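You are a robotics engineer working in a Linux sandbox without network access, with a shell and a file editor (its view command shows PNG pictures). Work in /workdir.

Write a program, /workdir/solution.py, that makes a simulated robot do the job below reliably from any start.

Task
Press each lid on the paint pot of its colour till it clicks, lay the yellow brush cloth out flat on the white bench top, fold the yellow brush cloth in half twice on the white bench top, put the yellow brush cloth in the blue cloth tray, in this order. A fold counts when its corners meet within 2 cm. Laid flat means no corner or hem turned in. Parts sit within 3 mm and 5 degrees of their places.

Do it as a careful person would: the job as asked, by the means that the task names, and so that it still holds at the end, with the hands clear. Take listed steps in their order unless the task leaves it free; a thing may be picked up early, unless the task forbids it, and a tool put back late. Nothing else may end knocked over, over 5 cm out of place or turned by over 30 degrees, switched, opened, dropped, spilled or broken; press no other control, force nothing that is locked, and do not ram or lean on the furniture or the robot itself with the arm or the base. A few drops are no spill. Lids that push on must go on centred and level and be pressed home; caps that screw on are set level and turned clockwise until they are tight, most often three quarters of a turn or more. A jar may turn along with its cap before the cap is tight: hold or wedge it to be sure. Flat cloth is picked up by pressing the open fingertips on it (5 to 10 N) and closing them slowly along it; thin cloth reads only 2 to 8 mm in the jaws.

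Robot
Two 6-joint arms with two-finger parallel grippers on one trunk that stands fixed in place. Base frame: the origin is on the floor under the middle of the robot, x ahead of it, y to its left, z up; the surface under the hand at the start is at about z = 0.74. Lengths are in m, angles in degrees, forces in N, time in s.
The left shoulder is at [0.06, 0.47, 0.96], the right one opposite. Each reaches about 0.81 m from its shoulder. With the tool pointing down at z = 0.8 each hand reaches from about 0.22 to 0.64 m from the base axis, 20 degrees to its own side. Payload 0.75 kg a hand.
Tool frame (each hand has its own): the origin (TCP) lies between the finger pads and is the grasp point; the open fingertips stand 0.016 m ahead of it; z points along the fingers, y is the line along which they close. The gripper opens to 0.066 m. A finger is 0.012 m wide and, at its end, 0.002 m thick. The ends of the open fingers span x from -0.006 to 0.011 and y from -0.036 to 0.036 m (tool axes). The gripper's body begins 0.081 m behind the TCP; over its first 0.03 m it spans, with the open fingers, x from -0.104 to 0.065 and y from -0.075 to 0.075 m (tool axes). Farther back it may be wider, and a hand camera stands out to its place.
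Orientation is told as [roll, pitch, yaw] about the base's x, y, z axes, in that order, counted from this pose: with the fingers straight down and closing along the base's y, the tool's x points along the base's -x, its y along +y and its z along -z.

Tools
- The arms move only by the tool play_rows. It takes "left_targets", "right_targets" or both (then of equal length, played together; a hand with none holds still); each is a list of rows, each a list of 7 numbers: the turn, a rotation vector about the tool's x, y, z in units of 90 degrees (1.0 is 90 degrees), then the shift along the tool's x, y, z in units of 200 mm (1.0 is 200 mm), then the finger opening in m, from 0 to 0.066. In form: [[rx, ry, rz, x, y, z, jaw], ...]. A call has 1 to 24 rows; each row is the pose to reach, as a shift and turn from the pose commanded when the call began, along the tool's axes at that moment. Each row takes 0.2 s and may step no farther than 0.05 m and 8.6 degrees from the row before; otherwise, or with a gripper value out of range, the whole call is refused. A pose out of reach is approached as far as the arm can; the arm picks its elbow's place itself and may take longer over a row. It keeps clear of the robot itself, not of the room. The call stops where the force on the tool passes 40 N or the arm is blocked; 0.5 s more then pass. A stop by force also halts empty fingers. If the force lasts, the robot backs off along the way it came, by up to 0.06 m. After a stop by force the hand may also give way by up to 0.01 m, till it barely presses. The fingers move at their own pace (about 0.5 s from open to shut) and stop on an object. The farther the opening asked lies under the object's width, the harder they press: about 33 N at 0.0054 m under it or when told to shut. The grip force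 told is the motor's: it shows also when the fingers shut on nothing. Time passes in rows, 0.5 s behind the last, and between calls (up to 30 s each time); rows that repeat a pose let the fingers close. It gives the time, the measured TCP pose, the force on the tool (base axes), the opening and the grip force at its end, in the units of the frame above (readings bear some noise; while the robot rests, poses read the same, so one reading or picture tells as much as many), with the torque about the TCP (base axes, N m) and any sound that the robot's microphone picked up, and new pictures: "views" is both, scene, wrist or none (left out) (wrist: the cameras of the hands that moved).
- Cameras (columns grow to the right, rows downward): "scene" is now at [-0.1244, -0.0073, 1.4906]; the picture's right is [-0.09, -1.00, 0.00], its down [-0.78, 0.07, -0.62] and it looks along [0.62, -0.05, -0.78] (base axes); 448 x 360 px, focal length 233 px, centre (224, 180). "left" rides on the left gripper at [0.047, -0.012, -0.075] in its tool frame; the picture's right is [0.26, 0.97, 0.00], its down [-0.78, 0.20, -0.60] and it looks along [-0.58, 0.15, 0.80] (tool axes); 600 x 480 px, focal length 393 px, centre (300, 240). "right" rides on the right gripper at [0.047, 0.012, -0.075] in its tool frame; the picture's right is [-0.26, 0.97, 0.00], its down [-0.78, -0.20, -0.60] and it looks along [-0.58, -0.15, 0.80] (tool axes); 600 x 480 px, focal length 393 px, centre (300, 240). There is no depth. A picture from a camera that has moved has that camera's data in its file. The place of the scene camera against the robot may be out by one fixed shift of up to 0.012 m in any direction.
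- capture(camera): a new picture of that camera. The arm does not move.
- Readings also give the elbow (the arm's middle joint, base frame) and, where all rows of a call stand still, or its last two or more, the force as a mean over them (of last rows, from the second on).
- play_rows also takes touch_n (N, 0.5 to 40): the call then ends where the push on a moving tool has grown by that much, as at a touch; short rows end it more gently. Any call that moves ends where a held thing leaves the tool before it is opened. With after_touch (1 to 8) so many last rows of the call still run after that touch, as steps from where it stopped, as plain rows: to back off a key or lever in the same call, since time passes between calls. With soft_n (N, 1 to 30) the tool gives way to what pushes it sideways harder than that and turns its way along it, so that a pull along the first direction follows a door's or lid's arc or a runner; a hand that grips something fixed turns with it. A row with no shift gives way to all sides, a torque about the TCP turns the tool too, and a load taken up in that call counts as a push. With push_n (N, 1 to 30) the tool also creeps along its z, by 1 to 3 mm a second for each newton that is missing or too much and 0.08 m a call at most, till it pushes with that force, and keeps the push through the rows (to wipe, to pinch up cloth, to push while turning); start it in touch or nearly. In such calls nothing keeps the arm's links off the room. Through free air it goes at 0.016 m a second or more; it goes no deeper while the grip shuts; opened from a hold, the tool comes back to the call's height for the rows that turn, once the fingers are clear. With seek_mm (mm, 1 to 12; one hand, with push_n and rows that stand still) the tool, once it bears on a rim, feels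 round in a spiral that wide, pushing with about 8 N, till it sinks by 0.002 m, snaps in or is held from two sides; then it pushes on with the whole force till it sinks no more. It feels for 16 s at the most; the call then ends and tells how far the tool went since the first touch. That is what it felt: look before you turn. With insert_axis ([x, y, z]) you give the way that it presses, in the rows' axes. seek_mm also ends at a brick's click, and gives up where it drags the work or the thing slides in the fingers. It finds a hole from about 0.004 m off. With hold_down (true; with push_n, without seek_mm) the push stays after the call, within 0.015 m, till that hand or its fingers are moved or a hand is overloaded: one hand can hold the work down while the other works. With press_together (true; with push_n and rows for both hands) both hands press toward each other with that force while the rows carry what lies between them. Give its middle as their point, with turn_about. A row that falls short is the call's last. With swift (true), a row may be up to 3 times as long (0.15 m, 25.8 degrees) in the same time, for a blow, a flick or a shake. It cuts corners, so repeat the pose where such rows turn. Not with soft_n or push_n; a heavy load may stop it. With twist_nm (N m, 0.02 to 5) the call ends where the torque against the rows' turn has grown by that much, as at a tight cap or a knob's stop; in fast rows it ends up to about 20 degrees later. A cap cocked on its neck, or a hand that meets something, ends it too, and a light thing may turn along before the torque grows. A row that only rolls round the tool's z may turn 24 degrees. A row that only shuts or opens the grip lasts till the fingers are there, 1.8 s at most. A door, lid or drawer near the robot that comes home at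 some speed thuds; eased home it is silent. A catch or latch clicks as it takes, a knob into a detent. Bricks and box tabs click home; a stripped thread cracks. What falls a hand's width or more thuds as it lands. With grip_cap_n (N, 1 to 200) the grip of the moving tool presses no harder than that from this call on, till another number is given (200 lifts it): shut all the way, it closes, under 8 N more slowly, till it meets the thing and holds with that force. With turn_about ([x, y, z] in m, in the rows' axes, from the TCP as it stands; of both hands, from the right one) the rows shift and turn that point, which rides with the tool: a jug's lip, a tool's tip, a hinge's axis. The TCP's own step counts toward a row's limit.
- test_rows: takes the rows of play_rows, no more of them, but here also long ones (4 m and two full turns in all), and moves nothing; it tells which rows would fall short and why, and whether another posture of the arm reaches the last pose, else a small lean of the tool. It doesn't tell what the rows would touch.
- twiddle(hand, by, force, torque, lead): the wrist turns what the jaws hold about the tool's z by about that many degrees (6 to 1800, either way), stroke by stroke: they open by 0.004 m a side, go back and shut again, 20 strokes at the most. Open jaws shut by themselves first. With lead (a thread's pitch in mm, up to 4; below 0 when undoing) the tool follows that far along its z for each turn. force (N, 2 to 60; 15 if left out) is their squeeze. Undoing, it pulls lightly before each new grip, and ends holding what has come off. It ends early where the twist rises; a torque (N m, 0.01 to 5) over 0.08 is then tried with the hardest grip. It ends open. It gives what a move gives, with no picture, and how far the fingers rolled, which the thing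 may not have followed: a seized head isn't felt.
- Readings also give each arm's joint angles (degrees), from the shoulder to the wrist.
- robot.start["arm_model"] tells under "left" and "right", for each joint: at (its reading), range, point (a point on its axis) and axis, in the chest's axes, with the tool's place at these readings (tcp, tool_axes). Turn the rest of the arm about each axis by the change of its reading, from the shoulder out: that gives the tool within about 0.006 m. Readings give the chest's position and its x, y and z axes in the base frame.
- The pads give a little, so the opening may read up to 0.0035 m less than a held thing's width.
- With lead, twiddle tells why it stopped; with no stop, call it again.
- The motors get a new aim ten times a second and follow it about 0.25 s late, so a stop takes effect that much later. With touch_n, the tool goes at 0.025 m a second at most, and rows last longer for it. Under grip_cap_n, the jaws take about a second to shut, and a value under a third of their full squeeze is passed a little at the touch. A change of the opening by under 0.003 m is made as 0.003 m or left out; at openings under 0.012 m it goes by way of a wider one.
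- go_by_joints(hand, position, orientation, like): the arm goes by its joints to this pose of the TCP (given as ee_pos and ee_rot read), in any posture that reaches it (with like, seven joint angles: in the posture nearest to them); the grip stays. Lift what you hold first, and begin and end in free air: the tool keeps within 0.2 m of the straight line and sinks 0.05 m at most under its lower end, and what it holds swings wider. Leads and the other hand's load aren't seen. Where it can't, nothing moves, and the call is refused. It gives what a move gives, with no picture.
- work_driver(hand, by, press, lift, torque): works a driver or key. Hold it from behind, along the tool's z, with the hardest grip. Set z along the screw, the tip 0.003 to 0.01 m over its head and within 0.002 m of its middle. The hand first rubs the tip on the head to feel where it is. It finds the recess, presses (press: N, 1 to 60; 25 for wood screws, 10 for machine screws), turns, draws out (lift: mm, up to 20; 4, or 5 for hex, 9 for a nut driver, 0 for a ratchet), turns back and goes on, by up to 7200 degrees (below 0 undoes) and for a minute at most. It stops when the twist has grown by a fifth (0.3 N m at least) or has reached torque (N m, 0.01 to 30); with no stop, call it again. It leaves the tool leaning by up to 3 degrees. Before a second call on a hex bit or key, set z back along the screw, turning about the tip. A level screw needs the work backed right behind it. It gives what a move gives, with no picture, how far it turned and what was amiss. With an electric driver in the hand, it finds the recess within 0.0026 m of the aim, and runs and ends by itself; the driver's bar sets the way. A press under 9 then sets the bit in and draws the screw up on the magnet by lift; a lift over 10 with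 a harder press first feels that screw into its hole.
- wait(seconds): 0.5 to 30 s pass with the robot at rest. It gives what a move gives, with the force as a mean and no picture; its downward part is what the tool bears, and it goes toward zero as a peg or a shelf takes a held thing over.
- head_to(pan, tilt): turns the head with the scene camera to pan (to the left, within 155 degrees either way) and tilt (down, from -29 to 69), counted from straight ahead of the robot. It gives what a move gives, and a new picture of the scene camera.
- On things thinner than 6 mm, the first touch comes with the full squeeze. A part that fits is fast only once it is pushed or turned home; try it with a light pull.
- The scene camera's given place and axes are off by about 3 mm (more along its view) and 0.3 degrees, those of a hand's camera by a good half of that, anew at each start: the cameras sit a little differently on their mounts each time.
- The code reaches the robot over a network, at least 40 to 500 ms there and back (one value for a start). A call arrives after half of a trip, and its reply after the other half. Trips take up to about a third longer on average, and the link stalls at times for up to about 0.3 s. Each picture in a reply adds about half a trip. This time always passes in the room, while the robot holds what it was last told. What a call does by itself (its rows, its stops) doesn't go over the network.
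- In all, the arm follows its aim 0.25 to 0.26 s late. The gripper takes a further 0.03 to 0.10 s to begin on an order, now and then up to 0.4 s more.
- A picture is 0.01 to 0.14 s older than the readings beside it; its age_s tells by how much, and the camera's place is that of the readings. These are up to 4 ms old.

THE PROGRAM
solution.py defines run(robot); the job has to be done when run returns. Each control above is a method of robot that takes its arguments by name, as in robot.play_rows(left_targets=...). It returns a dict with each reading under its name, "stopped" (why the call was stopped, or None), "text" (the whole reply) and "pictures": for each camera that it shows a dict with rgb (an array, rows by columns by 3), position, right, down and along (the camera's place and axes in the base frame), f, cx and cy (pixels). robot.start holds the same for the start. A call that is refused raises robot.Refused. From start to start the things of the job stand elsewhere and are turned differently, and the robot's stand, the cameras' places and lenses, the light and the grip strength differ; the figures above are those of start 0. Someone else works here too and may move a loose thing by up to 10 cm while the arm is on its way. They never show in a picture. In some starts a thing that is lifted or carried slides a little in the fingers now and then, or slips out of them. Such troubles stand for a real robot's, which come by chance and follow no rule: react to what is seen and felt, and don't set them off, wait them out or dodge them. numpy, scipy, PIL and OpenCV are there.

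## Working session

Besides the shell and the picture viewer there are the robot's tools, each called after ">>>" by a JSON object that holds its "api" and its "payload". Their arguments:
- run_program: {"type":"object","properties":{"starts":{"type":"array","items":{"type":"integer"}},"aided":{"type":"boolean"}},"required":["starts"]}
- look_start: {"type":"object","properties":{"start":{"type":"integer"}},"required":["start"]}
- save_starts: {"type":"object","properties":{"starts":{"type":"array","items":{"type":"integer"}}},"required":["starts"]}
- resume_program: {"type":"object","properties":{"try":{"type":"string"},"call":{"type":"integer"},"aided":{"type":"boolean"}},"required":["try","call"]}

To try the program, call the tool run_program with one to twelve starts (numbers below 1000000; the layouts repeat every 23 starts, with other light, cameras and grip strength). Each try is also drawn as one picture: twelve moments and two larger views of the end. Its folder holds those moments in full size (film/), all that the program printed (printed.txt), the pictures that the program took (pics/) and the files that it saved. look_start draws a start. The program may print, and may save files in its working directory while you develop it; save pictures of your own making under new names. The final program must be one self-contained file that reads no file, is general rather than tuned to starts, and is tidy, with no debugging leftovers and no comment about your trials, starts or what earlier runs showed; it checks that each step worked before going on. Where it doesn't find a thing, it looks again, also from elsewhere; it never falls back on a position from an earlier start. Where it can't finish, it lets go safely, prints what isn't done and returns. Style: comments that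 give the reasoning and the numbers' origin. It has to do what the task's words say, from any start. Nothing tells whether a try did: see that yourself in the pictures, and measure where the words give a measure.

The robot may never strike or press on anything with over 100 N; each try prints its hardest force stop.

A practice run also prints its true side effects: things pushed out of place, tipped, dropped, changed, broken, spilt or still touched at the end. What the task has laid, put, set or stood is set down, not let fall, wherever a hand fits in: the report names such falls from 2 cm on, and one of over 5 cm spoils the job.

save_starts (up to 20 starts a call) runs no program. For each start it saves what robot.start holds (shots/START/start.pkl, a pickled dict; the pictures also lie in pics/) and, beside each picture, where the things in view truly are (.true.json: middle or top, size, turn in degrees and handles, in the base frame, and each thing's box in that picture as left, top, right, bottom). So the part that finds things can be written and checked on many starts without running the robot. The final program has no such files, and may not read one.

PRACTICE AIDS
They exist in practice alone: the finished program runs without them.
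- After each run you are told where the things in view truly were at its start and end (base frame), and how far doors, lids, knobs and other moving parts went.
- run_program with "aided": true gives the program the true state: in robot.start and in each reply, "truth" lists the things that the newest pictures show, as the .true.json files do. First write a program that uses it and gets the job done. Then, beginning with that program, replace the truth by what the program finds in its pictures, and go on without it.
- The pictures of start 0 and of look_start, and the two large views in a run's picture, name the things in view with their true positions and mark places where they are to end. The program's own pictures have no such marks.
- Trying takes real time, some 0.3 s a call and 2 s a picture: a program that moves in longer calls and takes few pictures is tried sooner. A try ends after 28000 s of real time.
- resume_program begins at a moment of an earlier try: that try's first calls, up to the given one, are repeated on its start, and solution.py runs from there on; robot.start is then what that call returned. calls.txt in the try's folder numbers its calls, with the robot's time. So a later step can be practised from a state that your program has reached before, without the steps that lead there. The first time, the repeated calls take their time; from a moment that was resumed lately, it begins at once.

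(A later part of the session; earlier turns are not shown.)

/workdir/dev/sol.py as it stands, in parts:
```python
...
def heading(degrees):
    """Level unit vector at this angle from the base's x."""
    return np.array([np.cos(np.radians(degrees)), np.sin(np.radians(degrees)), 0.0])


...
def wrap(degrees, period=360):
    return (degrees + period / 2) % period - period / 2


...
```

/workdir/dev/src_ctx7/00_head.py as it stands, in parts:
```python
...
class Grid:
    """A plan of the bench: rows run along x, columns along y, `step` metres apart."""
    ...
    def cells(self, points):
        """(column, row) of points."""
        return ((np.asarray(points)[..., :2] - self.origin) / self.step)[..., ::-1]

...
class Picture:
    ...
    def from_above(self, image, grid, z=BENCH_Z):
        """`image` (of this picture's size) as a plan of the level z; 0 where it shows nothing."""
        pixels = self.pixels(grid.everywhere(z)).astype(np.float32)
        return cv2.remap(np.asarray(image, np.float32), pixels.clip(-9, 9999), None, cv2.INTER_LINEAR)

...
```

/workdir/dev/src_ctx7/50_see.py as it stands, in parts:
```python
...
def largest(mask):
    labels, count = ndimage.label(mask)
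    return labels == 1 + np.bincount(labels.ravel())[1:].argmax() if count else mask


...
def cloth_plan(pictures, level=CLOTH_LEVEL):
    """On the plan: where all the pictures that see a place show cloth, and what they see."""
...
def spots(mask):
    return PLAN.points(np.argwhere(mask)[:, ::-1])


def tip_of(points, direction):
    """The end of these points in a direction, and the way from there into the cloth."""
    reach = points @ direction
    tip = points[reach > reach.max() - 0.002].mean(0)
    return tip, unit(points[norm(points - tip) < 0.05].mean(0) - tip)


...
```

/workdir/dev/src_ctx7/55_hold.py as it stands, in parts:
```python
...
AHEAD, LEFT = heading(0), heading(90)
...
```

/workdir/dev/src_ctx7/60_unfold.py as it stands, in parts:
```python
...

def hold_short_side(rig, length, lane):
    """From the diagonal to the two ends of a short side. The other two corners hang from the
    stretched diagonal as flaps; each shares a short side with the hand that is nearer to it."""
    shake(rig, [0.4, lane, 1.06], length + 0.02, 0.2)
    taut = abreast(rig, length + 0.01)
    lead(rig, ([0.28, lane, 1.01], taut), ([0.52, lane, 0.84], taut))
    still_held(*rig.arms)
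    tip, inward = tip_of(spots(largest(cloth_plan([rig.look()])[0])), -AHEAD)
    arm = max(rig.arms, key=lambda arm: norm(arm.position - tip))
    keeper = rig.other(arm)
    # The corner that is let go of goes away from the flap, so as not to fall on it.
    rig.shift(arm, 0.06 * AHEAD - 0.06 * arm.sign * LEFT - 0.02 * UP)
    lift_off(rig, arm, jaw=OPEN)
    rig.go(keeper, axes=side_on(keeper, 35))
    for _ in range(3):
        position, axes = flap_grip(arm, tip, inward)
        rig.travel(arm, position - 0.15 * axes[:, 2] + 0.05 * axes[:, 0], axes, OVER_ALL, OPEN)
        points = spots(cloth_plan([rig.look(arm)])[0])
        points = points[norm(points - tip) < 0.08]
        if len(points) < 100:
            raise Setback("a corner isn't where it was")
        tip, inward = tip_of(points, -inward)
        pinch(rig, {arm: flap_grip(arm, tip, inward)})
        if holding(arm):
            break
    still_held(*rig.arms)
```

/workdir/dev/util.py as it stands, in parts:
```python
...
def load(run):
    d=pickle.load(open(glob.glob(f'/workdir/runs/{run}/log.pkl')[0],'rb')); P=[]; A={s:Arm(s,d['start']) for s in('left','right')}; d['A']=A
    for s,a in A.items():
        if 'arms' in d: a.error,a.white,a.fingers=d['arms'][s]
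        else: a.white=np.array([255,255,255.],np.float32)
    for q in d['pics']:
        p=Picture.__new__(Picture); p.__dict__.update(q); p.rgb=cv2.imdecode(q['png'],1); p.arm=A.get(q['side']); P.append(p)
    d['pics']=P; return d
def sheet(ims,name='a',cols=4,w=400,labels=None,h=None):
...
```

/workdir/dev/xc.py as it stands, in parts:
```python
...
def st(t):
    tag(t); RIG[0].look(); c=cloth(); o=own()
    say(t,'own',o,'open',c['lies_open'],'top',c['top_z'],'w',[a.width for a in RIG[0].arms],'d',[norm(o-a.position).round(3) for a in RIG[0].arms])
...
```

```bash
cd /workdir; ls dev runs
```

```text
dev:
_x.py
a.png
an1.py
an10.py
an11.py
an12.py
an13.py
an14.py
an2.py
an3.py
an4.py
an5.py
an6.py
an7.py
an8.py
an9.py
ba_006_start1.pkl
ba_006_start14.pkl
ba_006_start8.pkl
base0.py
cache.py
calls.py
fake.py
lay.py
lg
m0.png
m1.png
m2.png
mkcache.py
mkstate.py
ortho.py
proxy.py
sm
sol.py
src_ctx5
src_ctx7
state.py
t1.py
t2.py
tm.py
trace.py
util.py
v1.py
v2.py
v3.py
v4.py
v5.py
wleft.png
wright.png
x1.py
x10.py
x11.py
x12.py
x13.py
x14.py
x15.py
x16.py
x17.py
x2.py
x3.py
x4.py
x5.py
x6.py
x7.py
x8.py
x9.py
xc.py
xd.py

runs:
003_start15
004_start1
005_start1
005_start14
005_start5
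006_start1
006_start14
006_start8
007_start1
007_start5
008_start5
008_start6
009_start1
009_start5
010_start5
011_start0
011_start10
011_start13
011_start14
011_start15
011_start16
011_start2
011_start20
011_start21
011_start22
011_start3
011_start8
012_start0
012_start15
012_start2
012_start22
012_start3
012_start8
013_start15
014_start0
014_start15
014_start2
014_start22
014_start8
015_start0
015_start15
015_start2
015_start8
016_start0
016_start15
016_start2
017_start0
018_start0
019_start0
019_start14
019_start15
019_start16
019_start2
019_start22
020_start16
020_start2
020_start22
021_start0
021_start14
021_start15
021_start2
021_start22
021_start8
022_start0
022_start14
022_start15
022_start2
022_start22
023_start0
023_start14
023_start15
023_start2
023_start22
024_start0
024_start14
024_start15
024_start16
024_start2
024_start22
024_start5
024_start9
025_start0
025_start14
025_start15
025_start16
025_start2
025_start22
025_start5
025_start9
```

```bash
cd /workdir; cat dev/util.py; cat dev/fake.py; cat dev/t2.py; cat dev/sm; cat dev/v3.py; python3 - <<'E'
import json,glob
f=sorted(glob.glob('shots/21/pics/*scene.true.json'))[0]
d=json.load(open(f))
for t in (d if isinstance(d,list) else d.get('things',d)):
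    print(str(t)[:420])
E
grep -n "def " dev/cache.py | cut -c1-200; cat dev/mkcache.py | cut -c1-300
```

```text
import pickle,numpy as np,cv2,glob
from sol import *
np.set_printoptions(suppress=True,linewidth=200,precision=4)
class FakeArm:
    def __init__(s,side): s.side=side; s.sign=1 if side=='left' else -1
def load(run):
    d=pickle.load(open(glob.glob(f'/workdir/runs/{run}/log.pkl')[0],'rb')); P=[]; A={s:Arm(s,d['start']) for s in('left','right')}; d['A']=A
    for s,a in A.items():
        if 'arms' in d: a.error,a.white,a.fingers=d['arms'][s]
        else: a.white=np.array([255,255,255.],np.float32)
    for q in d['pics']:
        p=Picture.__new__(Picture); p.__dict__.update(q); p.rgb=cv2.imdecode(q['png'],1); p.arm=A.get(q['side']); P.append(p)
    d['pics']=P; return d
def sheet(ims,name='a',cols=4,w=400,labels=None,h=None):
    T=[]; h=h or int(w*ims[0].shape[0]/ims[0].shape[1])
    for k,im in enumerate(ims):
        if im.dtype==bool: im=im*255
        im=np.clip(im,0,255).astype(np.uint8)
        if im.ndim==2: im=np.dstack([im]*3)
        im=np.ascontiguousarray(im[:,:,::-1])
        im=cv2.resize(im,(w,h),interpolation=cv2.INTER_AREA if w<im.shape[1] else cv2.INTER_CUBIC)
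        cv2.putText(im,str(labels[k] if labels else k),(4,16),0,0.5,(0,0,255),2); T.append(im)
    while len(T)%cols: T.append(T[0]*0)
    cv2.imwrite(f'/workdir/dev/{name}.png',np.vstack([np.hstack(T[i:i+cols]) for i in range(0,len(T),cols)]))
def show(runs,cols=4,w=400,f=lambda p:True,name='a'):
    P=[p for r in runs.split() for p in load(r)['pics'] if p.tag and f(p)]
    sheet([p.rgb[90:290,100:350] if p.side=='scene' else p.rgb for p in P],name,cols,w,[f'{p.n} {p.tag}' for p in P])
def ortho(P,G,z=.742):
    """blend of the two hand pictures, seen from above"""
    im=[np.dstack([p.from_above(p.balanced()[...,k]*235,G,z) for k in range(3)]) for p in P]
    h=[p.from_above(1-p.hidden(),G,z) for p in P]; w=np.linspace(0,1,G.shape[1])[None,:]
    wa=h[0]*(w+.01)**6; wb=h[1]*(1.01-w)**6
    return ((im[0]*wa[...,None]+im[1]*wb[...,None])/(wa+wb+1e-12)[...,None])[::-1,::-1]
def looks(run,tags):
    P=load(run)['pics']
    return [(P[i],P[i+1],P[i+2]) for i in range(len(P)-2) if P[i].side=='left' and P[i+1].side=='right' and P[i+2].side=='scene' and re.fullmatch(tags,P[i].tag)]
from util import *
def fake(run='020_start2',quiet=False):
    d=load(run)
    class F:
        Refused=Exception
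        start=d['start']
    rig=Rig(F())
    for a in rig.arms: a.error=d['A'][a.side].error
    def play(rows,**k):
        for a,r in rows.items():
            a.command,a.jaw,a.aim,a.push=r[-1]; a.q=a.aim; a.width=.002
            print(a.side,len(r),'minpitch %.0f'%min(np.degrees(x[2][4]) for x in r),a.position.round(3),'lean %.0f'%np.degrees(norm(lean_and_yaw(a.axes)[0])),end=' | ')
        print('gap %.3f'%gap(rig.left.aimed,rig.right.aimed))
    rig.play=play; rig.wait=lambda *a:0
    return rig
from fake import *
import sol,sys
rig=fake('023_start2'); y=float(sys.argv[1]) if len(sys.argv)>1 else -.08
rig.settle=lambda *a:0
def swing_to(arm,q,h): rig.keep_apart({arm:np.linspace(arm.aim,q,20)}); arm.aim=arm.q=q
rig.swing_to=swing_to
worst=[99,9]
def play(rows,**k):
    for a,r in rows.items():
        a.command,a.jaw,a.aim,a.push=r[-1]; a.q=a.aim; a.width=.002
        worst[0]=min(worst[0],min(np.degrees(x[2][4]) for x in r))
        for x in r:
            p,ax=a.true_pose(x[2]); b=p+BODY@ax.T
            if not np.all((b[:,0]>ROBOT_FRONT)|(b[:,2]>ROBOT_FRONT_TOP)): print('BODY',a.side,p.round(3)); break
    worst[1]=min(worst[1],gap(rig.left.aimed,rig.right.aimed))
rig.play=play
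def rect(x0,x1,w,yaw=0):
    c=np.array([(x0+x1)/2,y,0]); return Outline(filled(np.array([c+i*heading(yaw)*(x1-x0)/2+j*heading(yaw+90)*w/2 for i,j in((1,1),(1,-1),(-1,-1),(-1,1))])))
def home():
    for a in rig.arms: a.aim=a.q=a.joints_for(np.array([.38,y+a.sign*.3,1.04]),side_on(a,-10)); a.jaw=OPEN
def T(name,f):
    home(); worst[:]=99,9
    try: f(); print(name,'ok pitch %.0f gap %.3f'%tuple(worst))
    except Setback as e:
        import traceback; print(name,'FAIL',e,[ (x.name,x.lineno) for x in traceback.extract_tb(e.__traceback__)][2:])
sol.look_at_cloth=lambda r,l:(home(),rect(.21,.47,.295))[1]
def shut():
    for a in rig.arms: a.jaw=0;a.width=.002
if __name__=='__main__':
  T('layout',lambda:(shut(),shake_out(rig,y,.25),lay_out(rig,y,.25)))
  T('layout',lambda:(shut(),shake_out(rig,y,.266),lay_out(rig,y,.266)))
  for yaw in(-8,0,8):
    T('near',lambda:take_near_end(rig,rect(.235,.65,.295,yaw)))
    for x in(.58,.62): T('iron',lambda:draw_back(rig,rect(.215,x,.295,yaw),y,hang_over_edge(rig,rect(.215,x,.295,yaw))))
  T('f1',lambda:fold_across(rig,rect(.235,.65,.295),y))
  T('f2',lambda:fold_along(rig,rect(.28,.49,.295),y))
#!/bin/bash
# sm RUN starts... : short summaries
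r=$1; shift; for s in "$@"; do echo "== $s"; grep -E "${RE:-OUT|etback|HUNG|Error}" /workdir/runs/${r}_start$s/log.txt | sed -E 's/\. / /g; s/\.\]/]/g; s/  +/ /g; s/^\[([0-9]+) ([0-9]+)\/[0-9]+\]/\1 \2s/; s/OUT //' | cut -c1-${N:-130}; done
from util import *
import sys
ims=[];lab=[]
for r,tags in [a.split(':') for a in sys.argv[1:]]:
  for l in looks(r,tags):
    t=l[2].truth.get('yellow brush cloth'); o=np.array(t['own_corners']); m=np.array(t['centre'])
    h=.24 if t['lies_open']>.6 else .18
    G=Grid(m[0]-h,m[0]+h,m[1]-h,m[1]+h,h/200); im=np.ascontiguousarray(np.clip(ortho(l[:2],G),0,255).astype(np.uint8))
    for k,c in enumerate(o):
        u,v=(np.array(G.shape[::-1])-1-G.cells(c)).astype(int); cv2.circle(im,(u,v),3,(255,0,0),-1); cv2.putText(im,'%d %d'%(k,(c[2]-.74)*1000),(u+4,v+10*(k%2)),0,.45,(255,0,0),1)
    ims.append(im); lab.append(r+' '+l[0].tag+' %d'%l[0].n)
sheet(ims,'a',5,390,lab)
{'name': 'paint pot strip', 'centre': [0.42, 0.118, 0.766], 'size': [0.232, 0.05, 0.034], 'yaw': 83.0, 'tilt': 0, 'foot_top_z': [0.749, 0.783], 'box': [162, 150, 210, 162]}
{'name': 'blue pot lid', 'centre': [0.431, 0.328, 0.754], 'size': [0.046, 0.046, 0.011], 'yaw': -69.0, 'tilt': 0, 'foot_top_z': [0.749, 0.76], 'box': [137, 154, 148, 164]}
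{'name': 'green pot lid', 'centre': [0.308, 0.106, 0.753], 'size': [0.046, 0.046, 0.011], 'yaw': -52.0, 'tilt': 20, 'foot_top_z': [0.737, 0.769], 'box': [184, 172, 195, 182]}
{'name': 'red pot lid', 'centre': [0.338, 0.377, 0.753], 'size': [0.046, 0.046, 0.011], 'yaw': -139.0, 'tilt': 20, 'foot_top_z': [0.737, 0.769], 'box': [124, 172, 134, 182]}
{'name': 'black pot lid', 'centre': [0.292, 0.184, 0.754], 'size': [0.046, 0.046, 0.011], 'yaw': -136.0, 'tilt': 0, 'foot_top_z': [0.749, 0.76], 'box': [166, 177, 178, 187]}
{'name': 'yellow brush cloth', 'centre': [0.424, -0.041, 0.767], 'corners': [[0.357, 0.008, 0.742], [0.351, -0.117, 0.741], [0.508, -0.081, 0.761], [0.479, 0.052, 0.741]], 'top_z': 0.816, 'own_corners': [[0.351, -0.117, 0.741], [0.433, -0.052, 0.741], [0.479, 0.052, 0.741], [0.357, -0.09, 0.745]], 'lies_open': 0.18, 'box': [201, 135, 238, 169]}
{'name': 'white bench top', 'top': [0.6, -0.23, 0.74], 'size': [1.26, 0.779], 'yaw': -90.0}
{'name': 'cloth tray', 'top': [0.454, -0.452, 0.744], 'size': [0.224, 0.284], 'yaw': -70.0}
{'name': 'paint pot board', 'centre': [0.367, 0.242, 0.744], 'size': [0.26, 0.17, 0.009], 'yaw': -89.0, 'tilt': 0, 'foot_top_z': [0.74, 0.749], 'box': [129, 152, 189, 189]}
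3:def quick_calibrate(rig):
# caches calibration results by start (development only)
import pickle,glob,zlib,base64,numpy as np
C={}
for f in sorted(glob.glob('/workdir/runs/*/log.pkl')):
    if int(f.split('/')[-2][:3])<11: continue
    d=pickle.load(open(f,'rb'))
    if d.get('n0',0) or not d.get('arms') or d['arms']['left'][1] is None: continue
    key=tuple(np.round(d['start']['left_joint angles']+d['start']['right_joint angles'],1).tolist())
    C[f.split('/')[-2].split('_')[1]]=(key,{s:(e,w,np.packbits(m)) for s,(e,w,m) in d['arms'].items()})
print(sorted(C))
open('/workdir/dev/cache.py','w').write('CAL=%r\n'%base64.b85encode(zlib.compress(pickle.dumps(C)))+'''
def quick_calibrate(rig):
    import base64,zlib
    C=pickle.loads(zlib.decompress(base64.b85decode(CAL))); s=rig.robot.start
    me=np.array(s['left_joint angles']+s['right_joint angles'])
    name,(key,arms)=min(C.items(),key=lambda kv:norm(np.array(kv[1][0])-me))
    if norm(np.array(key)-me)>0.25: return calibrate(rig)
    say('cached',name); PX.name=name
    for a in rig.arms:
        a.error,a.white,m=arms[a.side]; a.fingers=np.unpackbits(m).reshape(480,600)>0
    for a in rig.arms: rig.swing(a,[0.32,0.42*a.sign,1.02],tool_axes())
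''')
```

```bash
cd /workdir/dev; python3 - <<'E'
import cv2,numpy as np
ims=[]
for s in (0,3,4,8,10,13,17,20,21):
    im=cv2.imread(f'../shots/{s}/pics/000_scene.png'); im=cv2.resize(im[40:330],None,fx=1.25,fy=1.25); cv2.putText(im,str(s),(5,25),0,.8,(0,0,255),2); ims.append(im)
cv2.imwrite('a.png',np.vstack([np.hstack(ims[i:i+3]) for i in (0,3,6)]))
E
```

```text
(no output)
```

View /workdir/dev/a.png

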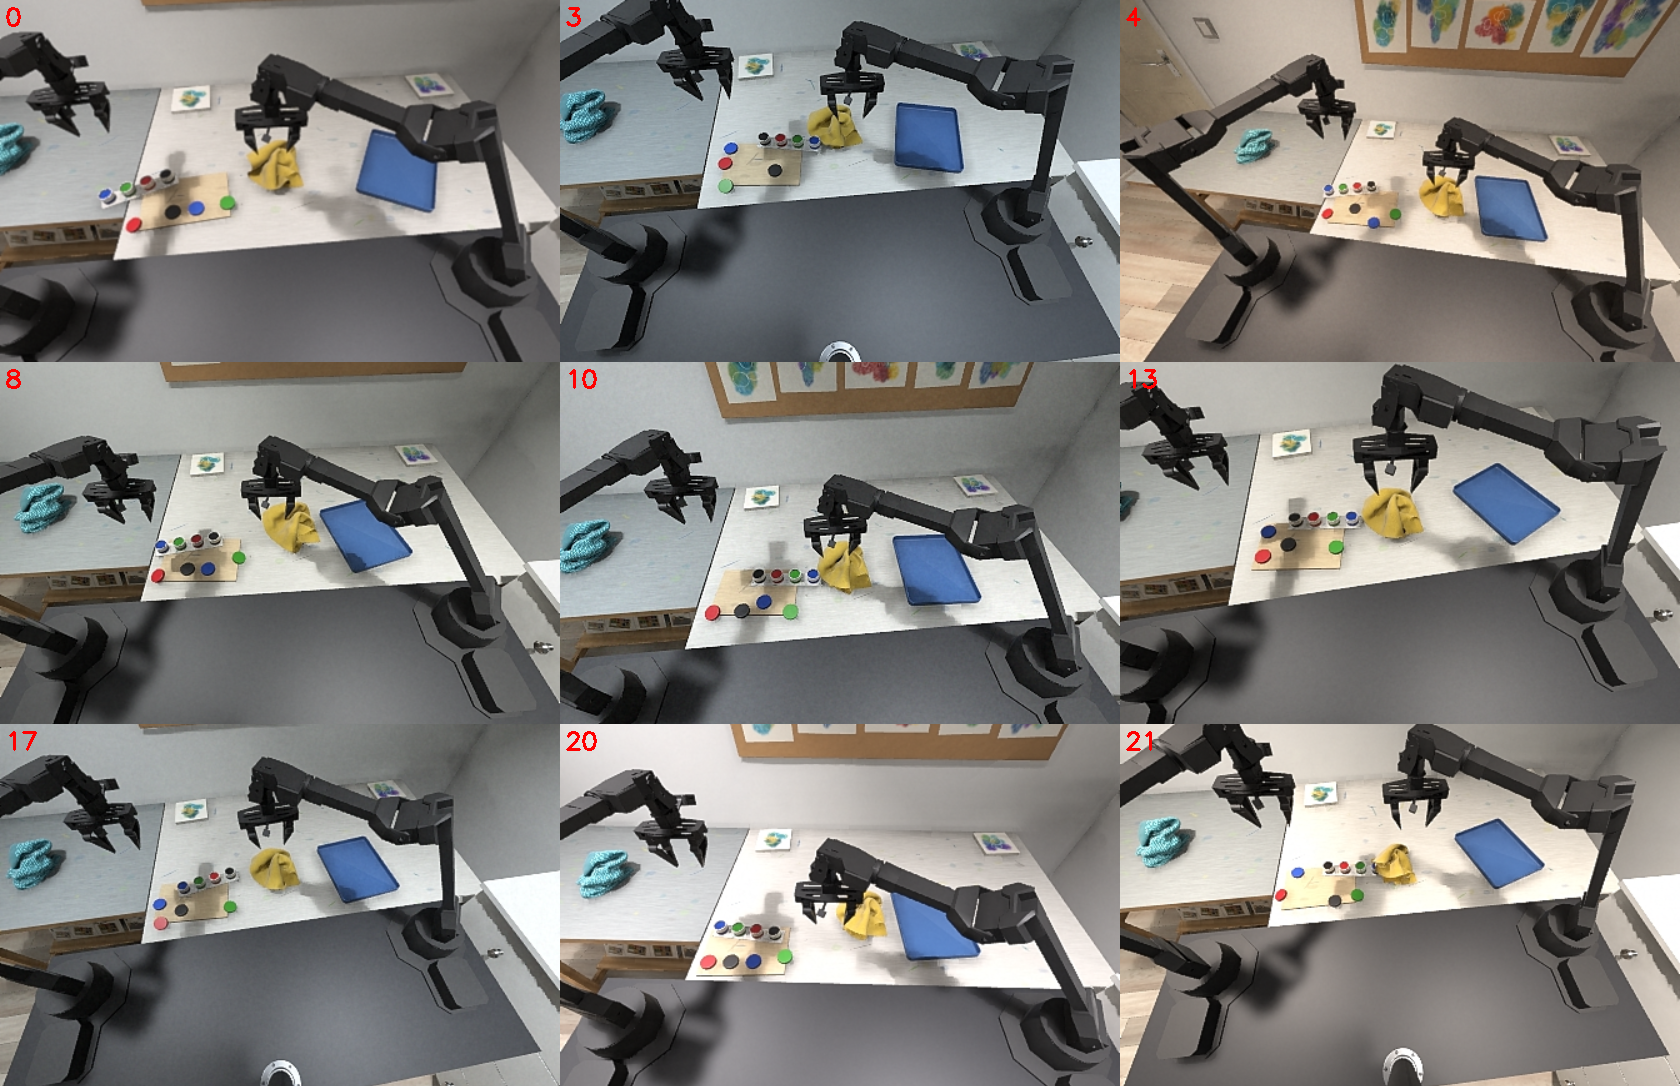

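```bash
cd /workdir/dev; cat > lay2.py <<'E'
import json,glob,numpy as np
from sol import *
def things(s):
    T={}
    for f in sorted(glob.glob(f'/workdir/shots/{s}/pics/*.true.json')):
        d=json.load(open(f))
        for t in (d if isinstance(d,list) else d.get('things',d)): T[t['name']]=t
    return T
def rect(t):
    c=np.array(t.get('centre',t.get('top'))); return np.array([c+i*heading(t['yaw'])*t['size'][0]/2+j*heading(t['yaw']+90)*t['size'][1]/2 for i,j in((1,1),(1,-1),(-1,-1),(-1,1))])
if __name__=='__main__':
  for s in range(23):
    T=things(s); b,st,tr=(rect(T[n]) for n in('paint pot board','paint pot strip','cloth tray')); be=rect(T['white bench top'])
    print(s,'board r %.3f l %.3f far %.2f'%(b[:,1].min(),b[:,1].max(),b[:,0].max()),'strip r %.3f x %.2f yaw %.0f tilt %d'%(st[:,1].min(),T['paint pot strip']['centre'][0],wrap(T['paint pot strip']['yaw']-90,180),T['paint pot strip']['tilt']),
      'tray l %.3f (x %.2f) c %.2f %.2f yaw %.0f'%(tr[:,1].max(),tr[tr[:,1].argmax(),0],*T['cloth tray']['top'][:2],wrap(T['cloth tray']['yaw']-90,180)),'gap %.3f'%(b[:,1].min()-tr[:,1].max()),'bench x %.3f'%np.sort(be[:,0])[:2].mean(),'y %.2f'%be[:,1].max(),'cloth %.2f %.2f'%tuple(T['yellow brush cloth']['centre'][:2]))
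E
python3 lay2.py; cat ../runs/025_start0/printed.txt | tail -20 | cut -c1-400
```

```text
0 board r 0.101 l 0.375 far 0.49 strip r 0.264 x 0.44 yaw 17 tilt 4 tray l -0.284 (x 0.38) c 0.46 -0.45 yaw -26 gap 0.385 bench x 0.210 y 0.40 cloth 0.49 -0.05
1 board r 0.110 l 0.376 far 0.46 strip r 0.128 x 0.41 yaw 2 tilt 0 tray l -0.242 (x 0.35) c 0.46 -0.38 yaw -13 gap 0.352 bench x 0.210 y 0.40 cloth 0.44 -0.13
2 board r 0.096 l 0.372 far 0.46 strip r 0.227 x 0.43 yaw -4 tilt 0 tray l -0.368 (x 0.53) c 0.42 -0.51 yaw 12 gap 0.464 bench x 0.210 y 0.40 cloth 0.47 -0.11
3 board r 0.073 l 0.347 far 0.47 strip r -0.002 x 0.44 yaw -11 tilt 0 tray l -0.242 (x 0.32) c 0.43 -0.38 yaw -13 gap 0.315 bench x 0.210 y 0.40 cloth 0.50 -0.06
4 board r 0.097 l 0.369 far 0.46 strip r 0.192 x 0.43 yaw 15 tilt 0 tray l -0.225 (x 0.59) c 0.45 -0.34 yaw 1 gap 0.322 bench x 0.210 y 0.40 cloth 0.46 -0.09
5 board r 0.099 l 0.365 far 0.47 strip r 0.117 x 0.43 yaw 2 tilt 0 tray l -0.324 (x 0.31) c 0.45 -0.44 yaw 0 gap 0.423 bench x 0.210 y 0.40 cloth 0.44 -0.14
6 board r 0.106 l 0.374 far 0.44 strip r 0.125 x 0.40 yaw 3 tilt 0 tray l -0.312 (x 0.53) c 0.45 -0.47 yaw 24 gap 0.418 bench x 0.210 y 0.40 cloth 0.48 -0.09
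7 board r 0.108 l 0.374 far 0.46 strip r 0.063 x 0.41 yaw -3 tilt 0 tray l -0.353 (x 0.36) c 0.45 -0.51 yaw -21 gap 0.461 bench x 0.210 y 0.40 cloth 0.49 -0.07
8 board r 0.103 l 0.375 far 0.46 strip r 0.165 x 0.42 yaw 7 tilt 0 tray l -0.201 (x 0.54) c 0.43 -0.35 yaw 15 gap 0.304 bench x 0.210 y 0.40 cloth 0.49 -0.10
9 board r 0.130 l 0.390 far 0.47 strip r 0.216 x 0.41 yaw -2 tilt 0 tray l -0.290 (x 0.55) c 0.42 -0.41 yaw 5 gap 0.420 bench x 0.210 y 0.40 cloth 0.45 -0.03
10 board r 0.093 l 0.367 far 0.49 strip r 0.016 x 0.42 yaw -5 tilt 0 tray l -0.252 (x 0.29) c 0.43 -0.37 yaw -2 gap 0.345 bench x 0.210 y 0.40 cloth 0.46 -0.07
11 board r 0.096 l 0.378 far 0.46 strip r 0.139 x 0.42 yaw -1 tilt 0 tray l -0.306 (x 0.33) c 0.46 -0.42 yaw -3 gap 0.402 bench x 0.210 y 0.40 cloth 0.46 -0.09
12 board r 0.114 l 0.386 far 0.46 strip r 0.220 x 0.41 yaw 3 tilt 0 tray l -0.265 (x 0.57) c 0.44 -0.39 yaw 7 gap 0.379 bench x 0.210 y 0.40 cloth 0.44 -0.07
13 board r 0.078 l 0.360 far 0.49 strip r 0.024 x 0.46 yaw -8 tilt 0 tray l -0.304 (x 0.53) c 0.45 -0.47 yaw 26 gap 0.383 bench x 0.210 y 0.40 cloth 0.46 -0.09
14 board r 0.116 l 0.376 far 0.47 strip r 0.233 x 0.45 yaw -7 tilt 0 tray l -0.301 (x 0.31) c 0.42 -0.44 yaw -14 gap 0.417 bench x 0.210 y 0.40 cloth 0.51 -0.09
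15 board r 0.104 l 0.366 far 0.45 strip r 0.214 x 0.46 yaw 6 tilt 17 tray l -0.269 (x 0.31) c 0.43 -0.40 yaw -10 gap 0.373 bench x 0.210 y 0.40 cloth 0.46 -0.09
16 board r 0.105 l 0.377 far 0.46 strip r 0.098 x 0.46 yaw 0 tilt 13 tray l -0.362 (x 0.33) c 0.44 -0.51 yaw -14 gap 0.467 bench x 0.210 y 0.40 cloth 0.46 -0.09
17 board r 0.108 l 0.376 far 0.46 strip r 0.064 x 0.43 yaw 13 tilt 0 tray l -0.276 (x 0.55) c 0.42 -0.40 yaw 7 gap 0.383 bench x 0.210 y 0.40 cloth 0.46 -0.09
18 board r 0.098 l 0.366 far 0.47 strip r 0.067 x 0.42 yaw -3 tilt 0 tray l -0.332 (x 0.54) c 0.45 -0.49 yaw 21 gap 0.429 bench x 0.210 y 0.40 cloth 0.48 -0.06
19 board r 0.106 l 0.382 far 0.44 strip r 0.053 x 0.40 yaw -3 tilt 0 tray l -0.283 (x 0.57) c 0.45 -0.42 yaw 10 gap 0.389 bench x 0.210 y 0.40 cloth 0.46 -0.09
20 board r 0.170 l 0.436 far 0.41 strip r 0.190 x 0.38 yaw -5 tilt 0 tray l -0.178 (x 0.58) c 0.45 -0.30 yaw 5 gap 0.348 bench x 0.210 y 0.45 cloth 0.47 -0.07
21 board r 0.111 l 0.373 far 0.45 strip r -0.000 x 0.42 yaw -7 tilt 0 tray l -0.298 (x 0.55) c 0.45 -0.45 yaw 20 gap 0.409 bench x 0.210 y 0.40 cloth 0.42 -0.04
22 board r 0.110 l 0.382 far 0.45 strip r 0.116 x 0.46 yaw 9 tilt 13 tray l -0.320 (x 0.29) c 0.42 -0.44 yaw -3 gap 0.430 bench x 0.210 y 0.40 cloth 0.46 -0.09
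```

```bash
cd /workdir/dev; cat > v6.py <<'E'
from util import *
import sys
ims=[];lab=[]
G=Grid(.2,.72,-.38,.24,.002)
for r in sorted(glob.glob('/workdir/runs/02[345]_*')):
    r=r.split('/')[-1]; d=load(r)
    for p in d['pics']:
        if p.side=='scene' and p.tag=='hold_short_side':
            im=np.ascontiguousarray(np.dstack([p.from_above(p.rgb[...,k],G,.742) for k in range(3)])[::-1,::-1].astype(np.uint8))
            t=p.truth.get('yellow brush cloth')
            o=np.array(t['own_corners'])
            for k,c in enumerate(o):
                u,v=(np.array(G.shape[::-1])-1-G.cells(c)).astype(int); cv2.circle(im,(u,v),3,(255,0,0),-1); cv2.putText(im,'%d'%((c[2]-.74)*1000),(u+4,v+10),0,.4,(255,0,0),1)
            pts=spots(largest(cloth_plan([p])[0])); mid=np.sort(o[:,1])[[0,-1]].mean()
            tips=[tip_of(pts[s*(pts[:,1]-mid)>.03],-AHEAD)[0] for s in(1,-1)]
            print(len(ims),r,p.n,'mid %.3f'%mid,[(t[:2]-[0,mid]).round(3) for t in tips],'true',[(c-[0,mid,.74]).round(3) for c in sorted(o,key=lambda c:-c[1])[1:3]])
            ims.append(im); lab.append('%d'%len(ims[:-1]))
sheet(ims,'a',7,270,lab)
E
python3 v6.py; grep -h "end" ../runs/014_*/log.txt | tail -5
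```

```text
0 023_start0 54 mid -0.068 [array([0.326, 0.076]), array([ 0.342, -0.13 ])] true [array([0.321, 0.08 , 0.001]), array([ 0.408, -0.114,  0.001])]
1 023_start0 89 mid -0.157 [array([0.35, 0.03]), array([ 0.382, -0.032])] true [array([0.552, 0.08 , 0.025]), array([ 0.402, -0.006,  0.001])]
2 023_start0 238 mid -0.076 [array([0.37, 0.09]), array([ 0.324, -0.086])] true [array([0.368, 0.094, 0.001]), array([ 0.316, -0.09 ,  0.001])]
3 023_start14 50 mid -0.082 [array([0.352, 0.097]), array([ 0.354, -0.079])] true [array([0.353, 0.094, 0.001]), array([ 0.34 , -0.094,  0.005])]
4 023_start15 204 mid -0.068 [array([0.428, 0.107]), array([ 0.37 , -0.074])] true [array([0.413, 0.117, 0.002]), array([ 0.357, -0.078,  0.002])]
5 023_start2 64 mid -0.068 [array([0.338, 0.063]), array([ 0.335, -0.086])] true [array([0.346, 0.079, 0.001]), array([ 0.326, -0.089,  0.001])]
6 023_start22 147 mid -0.085 [array([0.338, 0.066]), array([ 0.312, -0.08 ])] true [array([0.332, 0.069, 0.002]), array([ 0.306, -0.079,  0.003])]
7 025_start0 52 mid -0.086 [array([0.398, 0.095]), array([ 0.41 , -0.099])] true [array([0.395, 0.1  , 0.002]), array([ 0.406, -0.1  ,  0.002])]
8 025_start0 250 mid -0.083 [array([0.378, 0.082]), array([ 0.378, -0.076])] true [array([0.371, 0.087, 0.002]), array([ 0.374, -0.076,  0.002])]
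9 025_start14 190 mid -0.066 [array([0.376, 0.089]), array([ 0.42 , -0.072])] true [array([0.363, 0.088, 0.001]), array([ 0.402, -0.078,  0.004])]
10 025_start15 183 mid -0.071 [array([0.392, 0.091]), array([ 0.398, -0.074])] true [array([0.376, 0.094, 0.004]), array([ 0.384, -0.076,  0.002])]
11 025_start16 111 mid -0.072 [array([0.388, 0.081]), array([ 0.416, -0.085])] true [array([0.375, 0.08 , 0.002]), array([ 0.404, -0.094,  0.003])]
12 025_start2 75 mid -0.086 [array([0.392, 0.115]), array([ 0.374, -0.075])] true [array([0.387, 0.12 , 0.001]), array([ 0.367, -0.075,  0.003])]
13 025_start2 205 mid -0.061 [array([0.376, 0.058]), array([ 0.37 , -0.085])] true [array([0.369, 0.065, 0.001]), array([ 0.365, -0.087,  0.004])]
14 025_start22 56 mid -0.065 [array([0.414, 0.079]), array([ 0.39 , -0.081])] true [array([0.403, 0.085, 0.002]), array([ 0.38 , -0.086,  0.004])]
15 025_start22 139 mid -0.064 [array([0.42 , 0.089]), array([ 0.384, -0.08 ])] true [array([0.412, 0.096, 0.002]), array([ 0.379, -0.084,  0.004])]
16 025_start22 240 mid -0.059 [array([0.406, 0.065]), array([ 0.396, -0.098])] true [array([0.399, 0.065, 0.003]), array([ 0.41 , -0.069,  0.001])]
17 025_start5 106 mid -0.092 [array([0.382, 0.103]), array([ 0.388, -0.088])] true [array([0.371, 0.104, 0.001]), array([ 0.37 , -0.093,  0.013])]
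18 025_start9 171 mid -0.042 [array([0.396, 0.084]), array([ 0.396, -0.093])] true [array([0.388, 0.088, 0.012]), array([ 0.388, -0.102,  0.005])]
19 025_start9 359 mid -0.034 [array([0.4  , 0.066]), array([ 0.396, -0.052])] true [array([0.392, 0.07 , 0.012]), array([ 0.427, -0.072,  0.001])]
[274 457/449] end
[198 327/346] end
[198 358/371] end
[195 332/352] end
[198 334/361] end
```

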